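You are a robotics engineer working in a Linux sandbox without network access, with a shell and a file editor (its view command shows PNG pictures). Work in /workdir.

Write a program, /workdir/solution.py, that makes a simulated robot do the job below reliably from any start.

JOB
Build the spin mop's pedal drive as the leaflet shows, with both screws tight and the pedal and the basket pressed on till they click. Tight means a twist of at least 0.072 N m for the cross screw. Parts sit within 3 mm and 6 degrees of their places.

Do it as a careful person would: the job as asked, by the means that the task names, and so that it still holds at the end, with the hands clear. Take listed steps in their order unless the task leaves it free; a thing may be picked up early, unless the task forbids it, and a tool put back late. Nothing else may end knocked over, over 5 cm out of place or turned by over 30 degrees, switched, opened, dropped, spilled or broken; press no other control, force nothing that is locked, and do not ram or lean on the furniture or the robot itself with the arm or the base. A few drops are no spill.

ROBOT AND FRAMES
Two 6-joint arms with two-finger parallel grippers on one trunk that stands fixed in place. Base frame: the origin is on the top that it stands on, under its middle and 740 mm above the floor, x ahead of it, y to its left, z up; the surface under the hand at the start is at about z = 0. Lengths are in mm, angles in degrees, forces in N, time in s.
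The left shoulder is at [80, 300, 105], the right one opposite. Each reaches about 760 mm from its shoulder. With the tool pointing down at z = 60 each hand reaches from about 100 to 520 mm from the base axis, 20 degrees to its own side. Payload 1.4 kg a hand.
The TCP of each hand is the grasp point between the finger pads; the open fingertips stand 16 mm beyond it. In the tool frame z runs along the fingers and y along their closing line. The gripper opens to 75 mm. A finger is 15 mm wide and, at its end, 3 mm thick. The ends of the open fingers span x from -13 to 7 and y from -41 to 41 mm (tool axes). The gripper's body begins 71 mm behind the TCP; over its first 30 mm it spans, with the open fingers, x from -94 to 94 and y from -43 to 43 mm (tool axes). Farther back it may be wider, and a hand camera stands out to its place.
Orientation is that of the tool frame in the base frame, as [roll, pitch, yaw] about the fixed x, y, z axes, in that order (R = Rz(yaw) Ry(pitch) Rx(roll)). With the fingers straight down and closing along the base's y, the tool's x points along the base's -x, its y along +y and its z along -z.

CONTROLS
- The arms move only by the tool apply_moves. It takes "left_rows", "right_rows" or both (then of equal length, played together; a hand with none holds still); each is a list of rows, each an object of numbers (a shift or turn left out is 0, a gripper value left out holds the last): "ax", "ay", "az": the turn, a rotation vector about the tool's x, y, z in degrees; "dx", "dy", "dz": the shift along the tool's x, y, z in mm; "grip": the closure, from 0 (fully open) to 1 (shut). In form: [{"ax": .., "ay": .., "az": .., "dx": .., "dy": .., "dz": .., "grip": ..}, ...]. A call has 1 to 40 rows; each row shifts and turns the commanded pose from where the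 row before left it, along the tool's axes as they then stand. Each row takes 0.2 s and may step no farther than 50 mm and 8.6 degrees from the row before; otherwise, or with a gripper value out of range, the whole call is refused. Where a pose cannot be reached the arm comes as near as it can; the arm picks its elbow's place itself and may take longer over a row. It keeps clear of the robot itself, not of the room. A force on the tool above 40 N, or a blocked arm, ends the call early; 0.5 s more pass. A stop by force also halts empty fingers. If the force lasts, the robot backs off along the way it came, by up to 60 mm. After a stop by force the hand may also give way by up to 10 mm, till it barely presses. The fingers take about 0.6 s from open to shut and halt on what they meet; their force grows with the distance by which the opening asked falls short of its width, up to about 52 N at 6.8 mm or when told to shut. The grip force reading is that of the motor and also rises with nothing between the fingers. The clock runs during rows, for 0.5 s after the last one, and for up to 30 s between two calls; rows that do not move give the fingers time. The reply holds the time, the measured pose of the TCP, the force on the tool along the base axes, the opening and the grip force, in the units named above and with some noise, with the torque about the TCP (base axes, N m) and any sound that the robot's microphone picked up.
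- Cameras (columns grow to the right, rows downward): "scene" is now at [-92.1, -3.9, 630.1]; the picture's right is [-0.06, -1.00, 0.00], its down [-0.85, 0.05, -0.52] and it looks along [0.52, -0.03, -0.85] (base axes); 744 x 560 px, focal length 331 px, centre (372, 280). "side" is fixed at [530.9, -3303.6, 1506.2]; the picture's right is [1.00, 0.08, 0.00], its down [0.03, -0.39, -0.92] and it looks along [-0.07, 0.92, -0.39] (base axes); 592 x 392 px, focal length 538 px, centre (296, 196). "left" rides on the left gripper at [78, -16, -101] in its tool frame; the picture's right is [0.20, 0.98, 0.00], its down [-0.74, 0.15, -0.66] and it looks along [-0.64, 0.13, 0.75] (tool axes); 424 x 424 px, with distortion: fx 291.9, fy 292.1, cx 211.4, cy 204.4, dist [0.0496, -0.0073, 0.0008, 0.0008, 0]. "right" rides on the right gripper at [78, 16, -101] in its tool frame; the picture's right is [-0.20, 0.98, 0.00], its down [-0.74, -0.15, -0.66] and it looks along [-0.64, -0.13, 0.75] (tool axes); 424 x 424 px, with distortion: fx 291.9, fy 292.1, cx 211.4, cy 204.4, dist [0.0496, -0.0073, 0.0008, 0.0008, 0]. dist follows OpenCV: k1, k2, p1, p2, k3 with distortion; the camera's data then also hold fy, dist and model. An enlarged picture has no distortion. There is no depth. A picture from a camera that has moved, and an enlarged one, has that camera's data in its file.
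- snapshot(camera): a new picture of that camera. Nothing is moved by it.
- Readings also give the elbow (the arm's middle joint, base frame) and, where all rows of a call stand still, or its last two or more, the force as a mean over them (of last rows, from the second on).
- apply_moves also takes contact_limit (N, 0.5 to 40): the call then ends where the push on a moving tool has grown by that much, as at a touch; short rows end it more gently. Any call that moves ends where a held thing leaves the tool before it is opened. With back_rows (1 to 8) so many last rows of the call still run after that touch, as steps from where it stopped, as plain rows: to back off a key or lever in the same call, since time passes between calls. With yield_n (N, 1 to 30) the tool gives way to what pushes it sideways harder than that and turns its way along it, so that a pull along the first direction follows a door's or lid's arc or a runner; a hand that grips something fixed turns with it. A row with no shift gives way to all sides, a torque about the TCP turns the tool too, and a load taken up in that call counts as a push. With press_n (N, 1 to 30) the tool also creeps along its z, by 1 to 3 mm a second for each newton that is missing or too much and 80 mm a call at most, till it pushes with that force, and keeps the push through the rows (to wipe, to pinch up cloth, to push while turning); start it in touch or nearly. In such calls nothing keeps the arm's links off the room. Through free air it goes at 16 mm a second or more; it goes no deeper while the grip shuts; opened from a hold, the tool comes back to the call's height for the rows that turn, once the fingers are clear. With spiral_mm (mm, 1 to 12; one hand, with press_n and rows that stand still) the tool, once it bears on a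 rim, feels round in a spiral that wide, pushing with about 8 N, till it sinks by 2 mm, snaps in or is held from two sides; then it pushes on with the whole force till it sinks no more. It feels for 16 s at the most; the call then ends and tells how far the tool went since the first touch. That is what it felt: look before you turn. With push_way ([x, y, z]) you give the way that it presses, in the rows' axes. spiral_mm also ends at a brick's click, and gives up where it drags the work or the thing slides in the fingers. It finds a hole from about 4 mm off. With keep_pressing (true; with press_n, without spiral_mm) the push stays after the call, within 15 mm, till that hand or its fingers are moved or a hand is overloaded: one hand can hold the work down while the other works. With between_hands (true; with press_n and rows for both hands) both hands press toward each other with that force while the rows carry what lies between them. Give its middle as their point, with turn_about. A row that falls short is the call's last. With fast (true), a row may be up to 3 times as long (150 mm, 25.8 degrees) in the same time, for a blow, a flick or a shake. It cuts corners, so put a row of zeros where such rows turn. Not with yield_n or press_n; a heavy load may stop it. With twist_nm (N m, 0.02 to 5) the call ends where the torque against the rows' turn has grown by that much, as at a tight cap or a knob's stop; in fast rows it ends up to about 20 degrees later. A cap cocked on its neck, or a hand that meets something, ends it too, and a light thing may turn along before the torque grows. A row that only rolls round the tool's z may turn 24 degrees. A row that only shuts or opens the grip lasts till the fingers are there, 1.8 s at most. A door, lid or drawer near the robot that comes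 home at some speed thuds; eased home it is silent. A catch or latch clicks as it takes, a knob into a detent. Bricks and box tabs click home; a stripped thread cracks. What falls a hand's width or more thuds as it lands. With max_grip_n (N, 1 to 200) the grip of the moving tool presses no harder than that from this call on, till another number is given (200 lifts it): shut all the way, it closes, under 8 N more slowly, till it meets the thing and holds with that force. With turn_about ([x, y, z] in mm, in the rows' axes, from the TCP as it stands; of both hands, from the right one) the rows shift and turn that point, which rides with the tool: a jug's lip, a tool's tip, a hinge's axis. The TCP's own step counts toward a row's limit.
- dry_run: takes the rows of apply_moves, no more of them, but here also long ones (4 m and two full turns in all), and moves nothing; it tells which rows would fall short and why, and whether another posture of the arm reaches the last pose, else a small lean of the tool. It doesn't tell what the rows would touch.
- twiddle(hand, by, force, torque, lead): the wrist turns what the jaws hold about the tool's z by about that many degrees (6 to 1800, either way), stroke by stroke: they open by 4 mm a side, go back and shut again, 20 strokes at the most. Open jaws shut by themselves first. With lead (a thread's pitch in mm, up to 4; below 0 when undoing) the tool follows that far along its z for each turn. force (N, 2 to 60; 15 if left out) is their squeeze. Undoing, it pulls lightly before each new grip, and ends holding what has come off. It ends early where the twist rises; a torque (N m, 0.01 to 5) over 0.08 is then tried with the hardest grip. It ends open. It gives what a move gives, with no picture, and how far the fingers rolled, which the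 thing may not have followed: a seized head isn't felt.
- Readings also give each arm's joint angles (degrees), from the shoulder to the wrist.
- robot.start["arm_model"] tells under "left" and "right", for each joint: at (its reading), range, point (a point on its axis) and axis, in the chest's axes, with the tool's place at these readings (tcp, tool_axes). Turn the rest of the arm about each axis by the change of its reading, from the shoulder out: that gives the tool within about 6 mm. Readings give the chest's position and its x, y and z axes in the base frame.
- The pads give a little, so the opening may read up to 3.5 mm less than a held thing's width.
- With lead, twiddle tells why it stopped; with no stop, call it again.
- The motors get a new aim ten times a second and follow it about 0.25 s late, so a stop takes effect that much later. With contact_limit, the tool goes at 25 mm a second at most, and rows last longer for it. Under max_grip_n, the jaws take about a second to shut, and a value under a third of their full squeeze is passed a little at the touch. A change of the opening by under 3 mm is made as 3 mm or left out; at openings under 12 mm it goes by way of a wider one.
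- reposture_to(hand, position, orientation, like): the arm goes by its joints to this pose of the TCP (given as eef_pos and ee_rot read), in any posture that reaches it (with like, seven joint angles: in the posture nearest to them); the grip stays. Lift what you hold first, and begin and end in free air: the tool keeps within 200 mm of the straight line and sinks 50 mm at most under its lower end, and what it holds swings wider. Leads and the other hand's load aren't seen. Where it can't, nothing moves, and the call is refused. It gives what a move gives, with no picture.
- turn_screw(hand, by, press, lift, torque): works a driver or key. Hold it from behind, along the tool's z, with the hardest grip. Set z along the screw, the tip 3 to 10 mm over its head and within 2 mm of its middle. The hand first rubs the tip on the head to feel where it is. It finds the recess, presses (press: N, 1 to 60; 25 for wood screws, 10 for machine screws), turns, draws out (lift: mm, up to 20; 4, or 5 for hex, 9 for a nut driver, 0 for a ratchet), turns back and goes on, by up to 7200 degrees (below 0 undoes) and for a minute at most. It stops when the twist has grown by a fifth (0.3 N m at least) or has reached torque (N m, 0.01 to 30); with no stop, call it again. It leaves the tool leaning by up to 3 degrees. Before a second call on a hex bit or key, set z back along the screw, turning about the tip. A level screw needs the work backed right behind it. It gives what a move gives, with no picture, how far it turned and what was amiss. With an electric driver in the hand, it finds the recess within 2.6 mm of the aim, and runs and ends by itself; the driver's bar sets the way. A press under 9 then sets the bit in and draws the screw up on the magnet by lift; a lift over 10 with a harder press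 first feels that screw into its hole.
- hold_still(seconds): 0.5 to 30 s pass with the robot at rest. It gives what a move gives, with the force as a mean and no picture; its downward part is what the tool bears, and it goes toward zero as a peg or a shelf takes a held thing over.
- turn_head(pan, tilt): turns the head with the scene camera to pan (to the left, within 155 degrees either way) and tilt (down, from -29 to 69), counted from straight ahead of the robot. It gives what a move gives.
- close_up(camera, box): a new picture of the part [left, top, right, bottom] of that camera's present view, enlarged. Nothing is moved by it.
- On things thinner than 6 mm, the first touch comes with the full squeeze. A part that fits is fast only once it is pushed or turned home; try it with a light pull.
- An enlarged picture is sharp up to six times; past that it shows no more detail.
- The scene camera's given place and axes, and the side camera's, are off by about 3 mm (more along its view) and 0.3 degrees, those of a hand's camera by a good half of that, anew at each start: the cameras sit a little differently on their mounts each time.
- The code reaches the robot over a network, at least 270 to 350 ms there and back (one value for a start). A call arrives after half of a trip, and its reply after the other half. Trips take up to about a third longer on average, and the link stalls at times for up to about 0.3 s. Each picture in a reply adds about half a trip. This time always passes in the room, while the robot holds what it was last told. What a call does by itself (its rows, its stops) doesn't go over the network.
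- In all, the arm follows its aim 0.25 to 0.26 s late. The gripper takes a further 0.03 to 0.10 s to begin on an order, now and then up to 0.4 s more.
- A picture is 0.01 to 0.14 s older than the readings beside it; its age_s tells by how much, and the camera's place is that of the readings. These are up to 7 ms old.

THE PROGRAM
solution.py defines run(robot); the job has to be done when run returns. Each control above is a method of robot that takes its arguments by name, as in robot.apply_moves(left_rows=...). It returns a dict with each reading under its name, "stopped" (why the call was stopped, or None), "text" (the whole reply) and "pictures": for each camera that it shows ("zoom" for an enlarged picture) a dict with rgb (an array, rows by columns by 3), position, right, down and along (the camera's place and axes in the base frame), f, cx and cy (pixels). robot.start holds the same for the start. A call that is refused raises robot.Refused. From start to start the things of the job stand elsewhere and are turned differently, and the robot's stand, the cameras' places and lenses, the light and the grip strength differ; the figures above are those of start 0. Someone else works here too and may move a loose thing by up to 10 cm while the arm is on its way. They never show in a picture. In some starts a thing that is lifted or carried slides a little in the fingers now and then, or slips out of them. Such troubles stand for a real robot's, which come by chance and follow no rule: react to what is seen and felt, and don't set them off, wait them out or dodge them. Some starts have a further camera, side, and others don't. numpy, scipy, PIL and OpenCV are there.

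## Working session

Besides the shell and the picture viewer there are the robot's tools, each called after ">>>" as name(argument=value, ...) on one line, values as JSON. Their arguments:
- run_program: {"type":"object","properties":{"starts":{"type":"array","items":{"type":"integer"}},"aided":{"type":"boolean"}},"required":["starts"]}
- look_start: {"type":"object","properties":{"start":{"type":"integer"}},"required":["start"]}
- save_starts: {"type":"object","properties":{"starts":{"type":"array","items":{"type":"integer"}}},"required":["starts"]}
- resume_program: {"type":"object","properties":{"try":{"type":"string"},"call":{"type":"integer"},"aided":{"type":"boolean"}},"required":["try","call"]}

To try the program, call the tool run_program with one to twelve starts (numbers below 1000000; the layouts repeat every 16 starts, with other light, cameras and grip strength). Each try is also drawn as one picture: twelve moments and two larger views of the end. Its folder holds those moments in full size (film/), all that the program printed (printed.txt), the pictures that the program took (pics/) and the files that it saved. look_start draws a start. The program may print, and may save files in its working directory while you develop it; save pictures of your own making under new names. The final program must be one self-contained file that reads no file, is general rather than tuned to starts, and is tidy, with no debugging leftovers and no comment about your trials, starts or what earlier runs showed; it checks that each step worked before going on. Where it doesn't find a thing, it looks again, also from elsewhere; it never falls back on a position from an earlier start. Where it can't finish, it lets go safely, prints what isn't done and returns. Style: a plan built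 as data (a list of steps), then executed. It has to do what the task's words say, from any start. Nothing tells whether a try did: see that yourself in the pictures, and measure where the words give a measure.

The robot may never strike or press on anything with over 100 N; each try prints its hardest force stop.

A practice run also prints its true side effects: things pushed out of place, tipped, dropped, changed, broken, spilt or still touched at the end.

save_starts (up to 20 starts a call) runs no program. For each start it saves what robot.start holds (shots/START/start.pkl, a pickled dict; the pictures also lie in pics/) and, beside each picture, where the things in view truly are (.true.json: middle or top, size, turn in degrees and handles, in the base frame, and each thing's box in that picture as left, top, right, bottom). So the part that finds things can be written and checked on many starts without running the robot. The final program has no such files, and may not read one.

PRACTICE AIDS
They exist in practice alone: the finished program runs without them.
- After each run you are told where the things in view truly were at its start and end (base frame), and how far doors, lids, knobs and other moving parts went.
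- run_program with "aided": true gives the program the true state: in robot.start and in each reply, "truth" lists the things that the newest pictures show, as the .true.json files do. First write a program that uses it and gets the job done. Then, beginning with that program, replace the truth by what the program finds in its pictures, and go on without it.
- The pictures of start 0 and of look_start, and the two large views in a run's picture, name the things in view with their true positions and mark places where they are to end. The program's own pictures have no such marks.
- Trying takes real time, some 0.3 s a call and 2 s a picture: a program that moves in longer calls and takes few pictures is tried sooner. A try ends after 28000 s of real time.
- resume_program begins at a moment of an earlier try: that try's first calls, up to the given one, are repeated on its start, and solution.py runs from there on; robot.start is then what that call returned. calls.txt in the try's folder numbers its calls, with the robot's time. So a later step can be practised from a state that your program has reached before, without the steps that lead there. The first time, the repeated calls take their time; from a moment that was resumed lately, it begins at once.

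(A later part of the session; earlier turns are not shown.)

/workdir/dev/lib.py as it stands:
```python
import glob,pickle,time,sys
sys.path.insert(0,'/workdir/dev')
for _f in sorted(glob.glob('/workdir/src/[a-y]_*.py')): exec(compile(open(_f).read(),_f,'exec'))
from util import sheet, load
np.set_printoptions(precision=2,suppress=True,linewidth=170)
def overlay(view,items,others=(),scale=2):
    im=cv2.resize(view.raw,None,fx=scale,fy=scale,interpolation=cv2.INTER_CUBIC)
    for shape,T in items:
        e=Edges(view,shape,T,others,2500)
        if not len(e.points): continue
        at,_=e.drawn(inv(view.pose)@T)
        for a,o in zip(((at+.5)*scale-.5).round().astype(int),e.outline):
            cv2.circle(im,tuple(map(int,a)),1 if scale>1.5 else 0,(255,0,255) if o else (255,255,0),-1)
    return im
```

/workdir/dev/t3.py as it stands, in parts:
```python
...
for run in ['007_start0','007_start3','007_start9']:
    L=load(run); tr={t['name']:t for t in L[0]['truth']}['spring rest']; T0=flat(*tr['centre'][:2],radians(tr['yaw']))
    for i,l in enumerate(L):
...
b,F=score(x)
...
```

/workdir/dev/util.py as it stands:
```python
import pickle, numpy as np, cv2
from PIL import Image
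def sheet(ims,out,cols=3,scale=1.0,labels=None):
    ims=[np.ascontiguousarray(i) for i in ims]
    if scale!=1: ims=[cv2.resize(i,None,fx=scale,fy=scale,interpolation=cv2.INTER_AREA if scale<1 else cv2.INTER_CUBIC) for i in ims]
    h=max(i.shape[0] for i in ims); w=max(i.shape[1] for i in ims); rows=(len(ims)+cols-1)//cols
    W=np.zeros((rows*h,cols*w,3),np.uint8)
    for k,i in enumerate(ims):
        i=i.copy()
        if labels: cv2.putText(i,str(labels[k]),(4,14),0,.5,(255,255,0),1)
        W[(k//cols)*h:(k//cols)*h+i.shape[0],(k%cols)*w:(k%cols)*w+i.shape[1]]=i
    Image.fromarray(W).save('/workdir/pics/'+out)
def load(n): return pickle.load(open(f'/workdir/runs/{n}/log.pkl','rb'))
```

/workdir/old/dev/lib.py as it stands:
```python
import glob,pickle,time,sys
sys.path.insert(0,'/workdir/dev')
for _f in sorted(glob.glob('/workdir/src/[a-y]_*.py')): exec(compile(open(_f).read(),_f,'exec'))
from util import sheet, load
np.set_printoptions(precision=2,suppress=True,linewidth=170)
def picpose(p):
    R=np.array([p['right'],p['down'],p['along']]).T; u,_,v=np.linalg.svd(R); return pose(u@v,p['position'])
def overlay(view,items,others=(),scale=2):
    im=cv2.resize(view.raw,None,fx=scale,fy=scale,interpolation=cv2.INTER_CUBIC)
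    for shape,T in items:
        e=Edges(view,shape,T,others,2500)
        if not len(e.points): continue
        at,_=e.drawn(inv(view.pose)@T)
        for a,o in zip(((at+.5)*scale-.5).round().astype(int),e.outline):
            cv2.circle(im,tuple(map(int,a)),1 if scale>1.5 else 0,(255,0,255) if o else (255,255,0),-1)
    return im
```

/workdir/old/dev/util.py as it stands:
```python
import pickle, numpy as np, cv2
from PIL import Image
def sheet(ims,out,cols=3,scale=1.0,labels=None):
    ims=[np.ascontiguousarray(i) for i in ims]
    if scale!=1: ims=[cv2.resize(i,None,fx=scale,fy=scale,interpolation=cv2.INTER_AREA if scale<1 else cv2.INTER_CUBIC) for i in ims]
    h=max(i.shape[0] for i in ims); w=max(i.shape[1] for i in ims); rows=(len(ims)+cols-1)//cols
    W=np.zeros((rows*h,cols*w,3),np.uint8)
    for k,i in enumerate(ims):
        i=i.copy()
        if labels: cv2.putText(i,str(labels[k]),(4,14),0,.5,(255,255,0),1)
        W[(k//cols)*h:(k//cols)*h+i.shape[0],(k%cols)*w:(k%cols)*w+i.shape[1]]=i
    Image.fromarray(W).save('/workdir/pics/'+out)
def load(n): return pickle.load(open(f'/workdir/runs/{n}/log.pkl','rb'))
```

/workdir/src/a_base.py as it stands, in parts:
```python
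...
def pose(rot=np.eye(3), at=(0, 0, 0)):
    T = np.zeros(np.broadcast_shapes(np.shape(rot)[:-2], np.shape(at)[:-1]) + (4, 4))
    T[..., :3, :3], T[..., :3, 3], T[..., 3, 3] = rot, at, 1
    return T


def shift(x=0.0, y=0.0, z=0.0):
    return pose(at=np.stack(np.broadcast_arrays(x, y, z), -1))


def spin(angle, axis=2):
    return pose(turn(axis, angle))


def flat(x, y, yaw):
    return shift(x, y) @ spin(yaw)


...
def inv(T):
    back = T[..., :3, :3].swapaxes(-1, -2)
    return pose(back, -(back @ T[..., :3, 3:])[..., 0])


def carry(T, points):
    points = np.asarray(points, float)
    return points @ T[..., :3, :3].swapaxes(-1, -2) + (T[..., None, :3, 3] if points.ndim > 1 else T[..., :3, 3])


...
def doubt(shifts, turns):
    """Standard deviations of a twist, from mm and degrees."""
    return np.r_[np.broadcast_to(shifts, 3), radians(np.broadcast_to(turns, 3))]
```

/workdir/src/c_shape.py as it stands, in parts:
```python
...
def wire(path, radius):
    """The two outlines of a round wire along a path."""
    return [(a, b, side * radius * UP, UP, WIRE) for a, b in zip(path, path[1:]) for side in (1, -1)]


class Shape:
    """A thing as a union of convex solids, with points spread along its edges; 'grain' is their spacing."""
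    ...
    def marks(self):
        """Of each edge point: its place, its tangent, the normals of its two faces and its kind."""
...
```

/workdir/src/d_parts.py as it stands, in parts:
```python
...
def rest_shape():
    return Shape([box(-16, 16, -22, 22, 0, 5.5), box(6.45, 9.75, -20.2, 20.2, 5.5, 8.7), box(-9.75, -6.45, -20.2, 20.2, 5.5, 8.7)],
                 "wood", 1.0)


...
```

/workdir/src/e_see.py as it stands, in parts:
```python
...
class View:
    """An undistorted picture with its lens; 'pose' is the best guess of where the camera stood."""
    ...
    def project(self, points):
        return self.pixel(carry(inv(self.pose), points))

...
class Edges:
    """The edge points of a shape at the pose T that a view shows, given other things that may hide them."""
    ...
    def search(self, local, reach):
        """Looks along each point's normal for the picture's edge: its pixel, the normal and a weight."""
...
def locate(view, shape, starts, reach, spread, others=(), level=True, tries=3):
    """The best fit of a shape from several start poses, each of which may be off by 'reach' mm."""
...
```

View /workdir/pics/b.png

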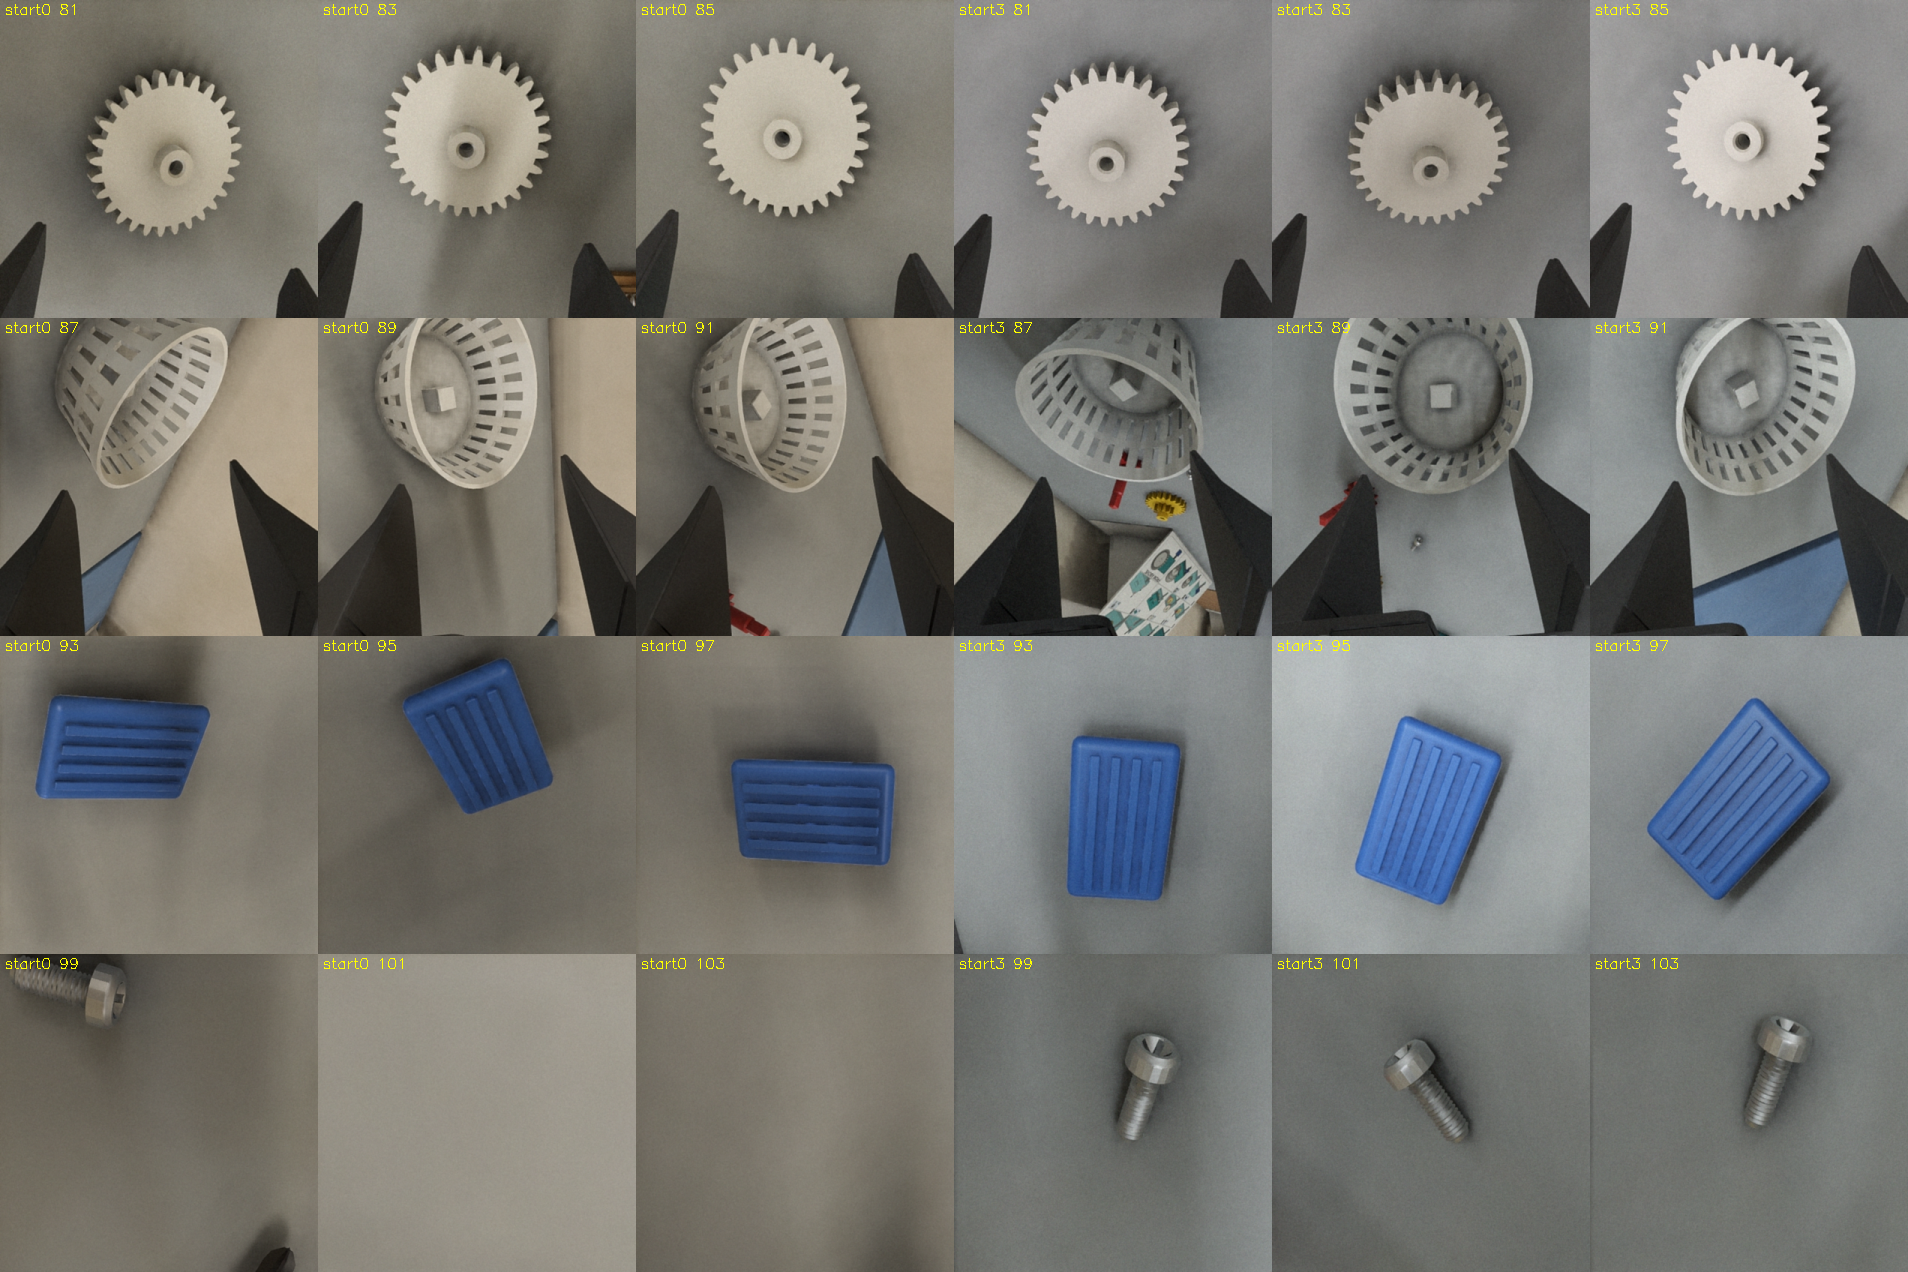

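```bash
cd /workdir/dev && cp ../pics/a.png ../pics/c.png && sed -i "s/tr={t\['name'\]:t for t in L\[0\]\['truth'\]}\['spring rest'\]/tr=L[0]['truth']['spring rest']/" t3.py && time python t3.py; python - <<'EOF'
from lib import *
from PIL import Image
a=np.array(Image.open('../pics/c.png'))[200:600]; b=np.array(Image.open('../pics/b.png'))[:1018]
W=np.zeros((400+b.shape[0],max(a.shape[1],b.shape[1]),3),np.uint8); W[:400,:a.shape[1]]=a; W[400:,:b.shape[1]]=b; Image.fromarray(W).save('../pics/a.png')
EOF
```

```text
007_start0 0.91 0.83
007_start0 0.88 0.83
007_start0 0.91 0.85
007_start3 0.94 0.79
007_start3 0.9 0.79
007_start3 0.86 0.85
007_start9 0.88 0.84
007_start9 0.8 0.83
007_start9 0.8 0.71
1 [0.76 0.64 0.5  0.72 0.56 0.72 0.65 0.57 0.76]
-1 [0.48 0.51 0.45 0.51 0.6  0.52 0.53 0.45 0.44]
0.6921371350984385 [ 5.15  0.7   6.9  13.8   0.7   1.6 ]
0.7087194526519995 [ 5.15  0.77  6.9  14.05  0.7   1.6 ]
0.7087194526519995 [ 5.15  0.77  6.9  14.05  0.7   1.6 ]
0.7533003415405121 [ 5.22  0.81  6.85 14.18  0.62  1.4 ]
0.7693370057882095 [ 5.15  0.77  6.8  14.18  0.62  1.4 ]
0.87 [-3.65  1.58  2.17] [ 0.03  1.   -0.01] [ 0.65 -0.01  0.76]
0.8 [-3.16  4.21  7.42] [ 0.    1.   -0.01] [0.89 0.   0.46]
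0.63 [-2.65  1.97  4.4 ] [0.01 1.   0.07] [-0.63 -0.05  0.77]
0.85 [-5.4   6.8   1.22] [0.03 1.   0.09] [ 0.95 -0.06  0.32]
0.69 [-1.49  0.7  10.56] [ 0.    1.   -0.07] [0.12 0.07 0.99]
0.89 [1.02 5.06 1.69] [-0.    1.    0.09] [ 0.91  0.04 -0.42]
0.74 [-5.39  5.66  2.93] [0.03 1.   0.08] [-0.4   0.08 -0.91]
0.61 [-0.9   3.25  8.3 ] [0.02 1.   0.08] [ 0.29  0.07 -0.95]
0.84 [3.1  1.06 4.97] [ 0.02  1.   -0.02] [ 0.86 -0.01  0.51]
real	0m12.910s
user	0m12.989s
sys	0m0.124s
```

View /workdir/pics/a.png

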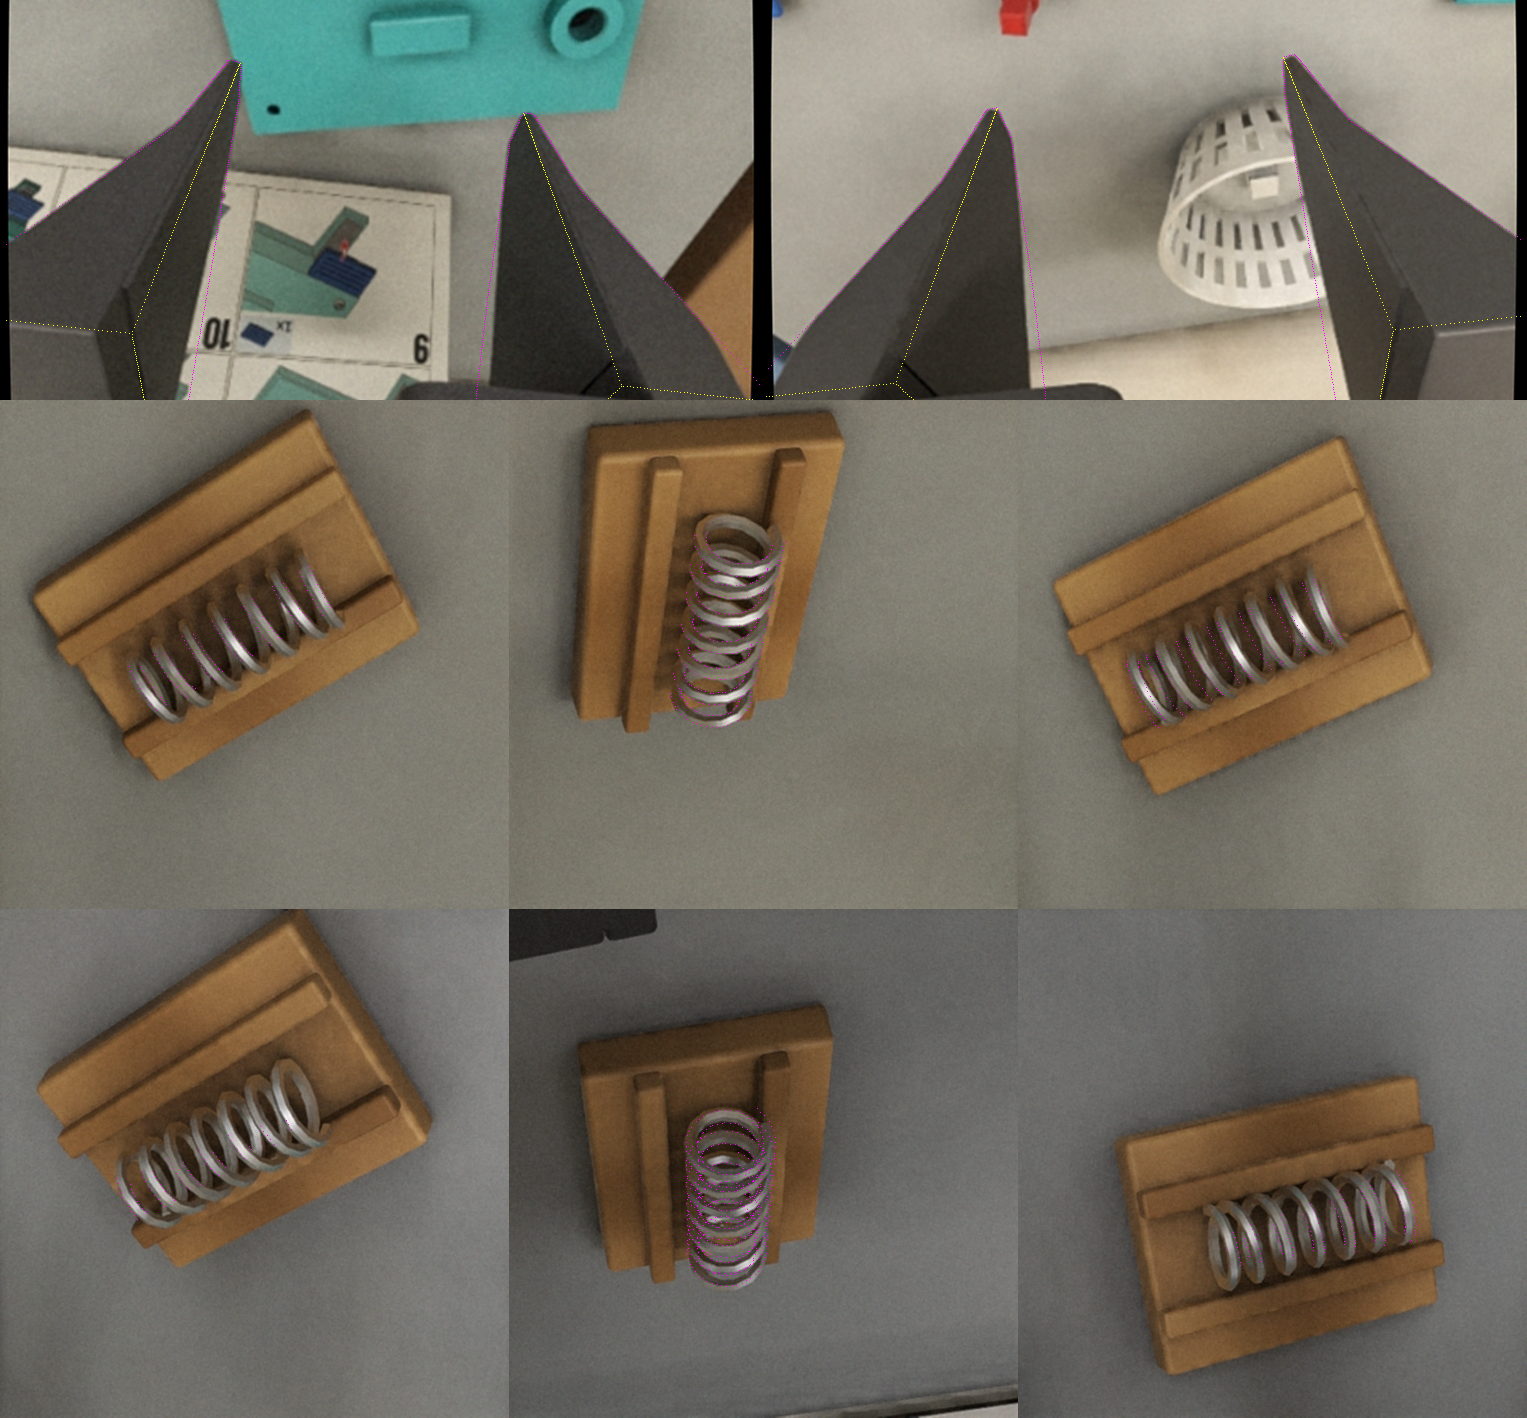

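```bash
cd /workdir/dev && cat >> lib.py <<'EOF'
def bundle(build,x,step,items,pose_of,reach=(4,3,2.5,2.5,2.5,2.5)):
    """items: (view, others, key); pose_of(x,key) -> pose. Least squares on the distance to found edge points."""
    from scipy.spatial import cKDTree
    from scipy.optimize import least_squares
    x0=x.copy()
    for r in reach:
        S=build(x); obs=[]
        for v,o,key in items:
            T=pose_of(x,key); e=Edges(v,S,T,o,600); found,n,w=e.search(inv(v.pose)@T,r); obs.append((v,key,e.index,e.outward*(np.abs(S.marks[2][e.index,2])*(S.marks[4][e.index]==WIRE))[:,None],found,n,w,S.marks[0][e.index]))
        base=S; w0=np.abs(S.marks[2][:,2]).max()
        def res(y):
            S=build(x+y*step,base); out=[]
            for v,key,idx,off,found,n,w,_ in obs:
                p=S.marks[0][idx]+off*np.abs(S.marks[2][:,2]).max()/w0
                out.append(((found-v.project(carry(pose_of(x+y*step,key),p)))*n).sum(1)*np.sqrt(w))
            return np.r_[np.concatenate(out),(x+y*step-x0)/step*.3]
        s=least_squares(res,np.zeros(len(x)),loss='cauchy',f_scale=.5,diff_step=None,jac=lambda y:np.array([(res(y+d*.02)-res(y))/.02 for d in np.eye(len(y))]).T,max_nfev=5); x=x+s.x*step
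    return x
EOF
cat > t3.py <<'EOF'
from lib import *
cal=pickle.load(open('cal.pkl','rb')); items=[]; rest=rest_shape(); runs=['007_start0','007_start3','007_start9']
for k,run in enumerate(runs):
    L=load(run); tr=L[0]['truth']['spring rest']; T0=flat(*tr['centre'][:2],radians(tr['yaw']))
    for i,l in enumerate(L):
        if l['tag']=='return spring zoom':
            v=View(l['pic'],cal[run,i],View(L[i-1]['pic'],np.eye(4)).white); f=locate(v,rest,[T0],6,doubt([3,3,1.5],[.3,.3,3])); v.pose=inv(f.pose)@v.pose; items.append((v,[(rest,np.eye(4))],k))
def build(x,base=None):
    radius,th,turns,half,et,ep=x[:6]
    t=np.linspace(-turns/2,turns/2,221); bend=[-turns/2,et-turns/2,turns/2-et,turns/2]
    along=np.interp(t,bend,[-half,et*ep-half,half-et*ep,half])
    return Shape([],None,1.2,wire(np.c_[radius*sin(2*pi*t),along,6+radius*cos(2*pi*t)],th))
def pose_of(x,k): a=x[6+5*k:11+5*k]; return shift(a[0],a[1],a[2])@spin(a[4])@spin(a[3],1)@shift(z=-6)
x=np.r_[5.2,.77,6.8,14,.62,1.4,[0,0,11.5,0,0]*3]
for rep in range(2):
  S=build(x)
  for k in range(3):
    best=(0,)
    for y in np.arange(-3,3.1,1):
        for a in np.arange(12)*pi/6:
            z=x.copy(); z[7+5*k],z[9+5*k]=y,a
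            m=np.mean([(lambda e:e.search(inv(v.pose)@pose_of(z,k),2.5)[2].mean())(Edges(v,S,pose_of(z,k),o,200)) for v,o,kk in items if kk==k])
            if m>best[0]: best=m,z
    x=best[1]
  x=bundle(build,x,np.r_[.2,.1,.2,.4,.2,.5,[.5,.5,.5,.3,.02]*3],items,pose_of); print(x[:6],x[6:].reshape(3,5))
S=build(x)
print([round(fit(v,S,pose_of(x,k),doubt(.3,[1,5,1]),.5,o).merit,2) for v,o,k in items])
sheet([overlay(v,[(S,pose_of(x,k))],o,1.8)[130:660,100:630] for v,o,k in items][:9],'b.png',3)
EOF
time python t3.py
```

```text
[ 5.26  0.71  6.76 13.57  0.53  0.87] [[-0.71  0.99 11.83  2.69  0.  ]
 [-0.12 -0.34 11.66  5.36 -0.  ]
 [-0.75  0.9  11.08  2.39  0.01]]
[ 5.29  0.73  6.82 13.69  0.49  0.68] [[-0.85  0.09 11.9   1.41  0.  ]
 [ 0.01  0.03 11.5   1.37  0.01]
 [-0.99 -0.02 11.82  1.33 -0.  ]]
[np.float64(0.72), np.float64(0.54), np.float64(0.71), np.float64(0.47), np.float64(0.55), np.float64(0.6), np.float64(0.67), np.float64(0.76), np.float64(0.78)]
real	0m31.969s
user	0m36.245s
sys	0m0.147s
```

```bash
cd /workdir/dev && python - <<'EOF'
src=open('t3.py').read().split("x=np.r_[5.2")[0]
exec(src)
for init in ([5.3,.72,7,13.75,.7,1.3],[5.3,.72,6.9,13.75,.5,.7],[5.3,.72,7,13.75,1,2.2]):
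  x=np.r_[init,[-.85,0,11.8,1.37,0],[0,0,11.6,1.37,0],[-.9,0,11.8,1.37,0]]
  for rep in range(2): x=bundle(build,x,np.r_[.2,.1,.2,.4,.2,.5,[.5,.5,.5,.3,.02]*3],items,pose_of,(6,4,3,2.5))
  S=build(x); print(x[:6],x[6:].reshape(3,5)[:,:4].ravel(),np.array([fit(v,S,pose_of(x,k),doubt(.3,[1,5,1]),.5,o).merit for v,o,k in items]))
sheet([overlay(v,[(S,pose_of(x,k))],o,1.8)[150:630,120:610] for v,o,k in items][3:9],'b.png',3)
EOF
```

```text
[ 5.03  0.75  7.05 13.83  0.65  1.01] [-1.29  0.11 11.63  1.32  0.23  0.19 11.4   1.37 -1.25 -0.04 11.8   1.32] [0.74 0.76 0.73 0.47 0.51 0.54 0.76 0.77 0.81]
[ 5.03  0.76  6.85 13.68  0.53  0.82] [-1.29  0.13 11.66  1.36  0.29  0.09 11.45  1.23 -1.24 -0.06 11.8   1.31] [0.74 0.76 0.72 0.45 0.49 0.51 0.76 0.78 0.8 ]
[ 5.06  0.75  7.01 13.82  0.63  1.06] [-1.28  0.14 11.66  1.38  0.23  0.18 11.49  1.44 -1.23 -0.05 11.81  1.31] [0.74 0.76 0.7  0.46 0.5  0.51 0.77 0.78 0.78]
```

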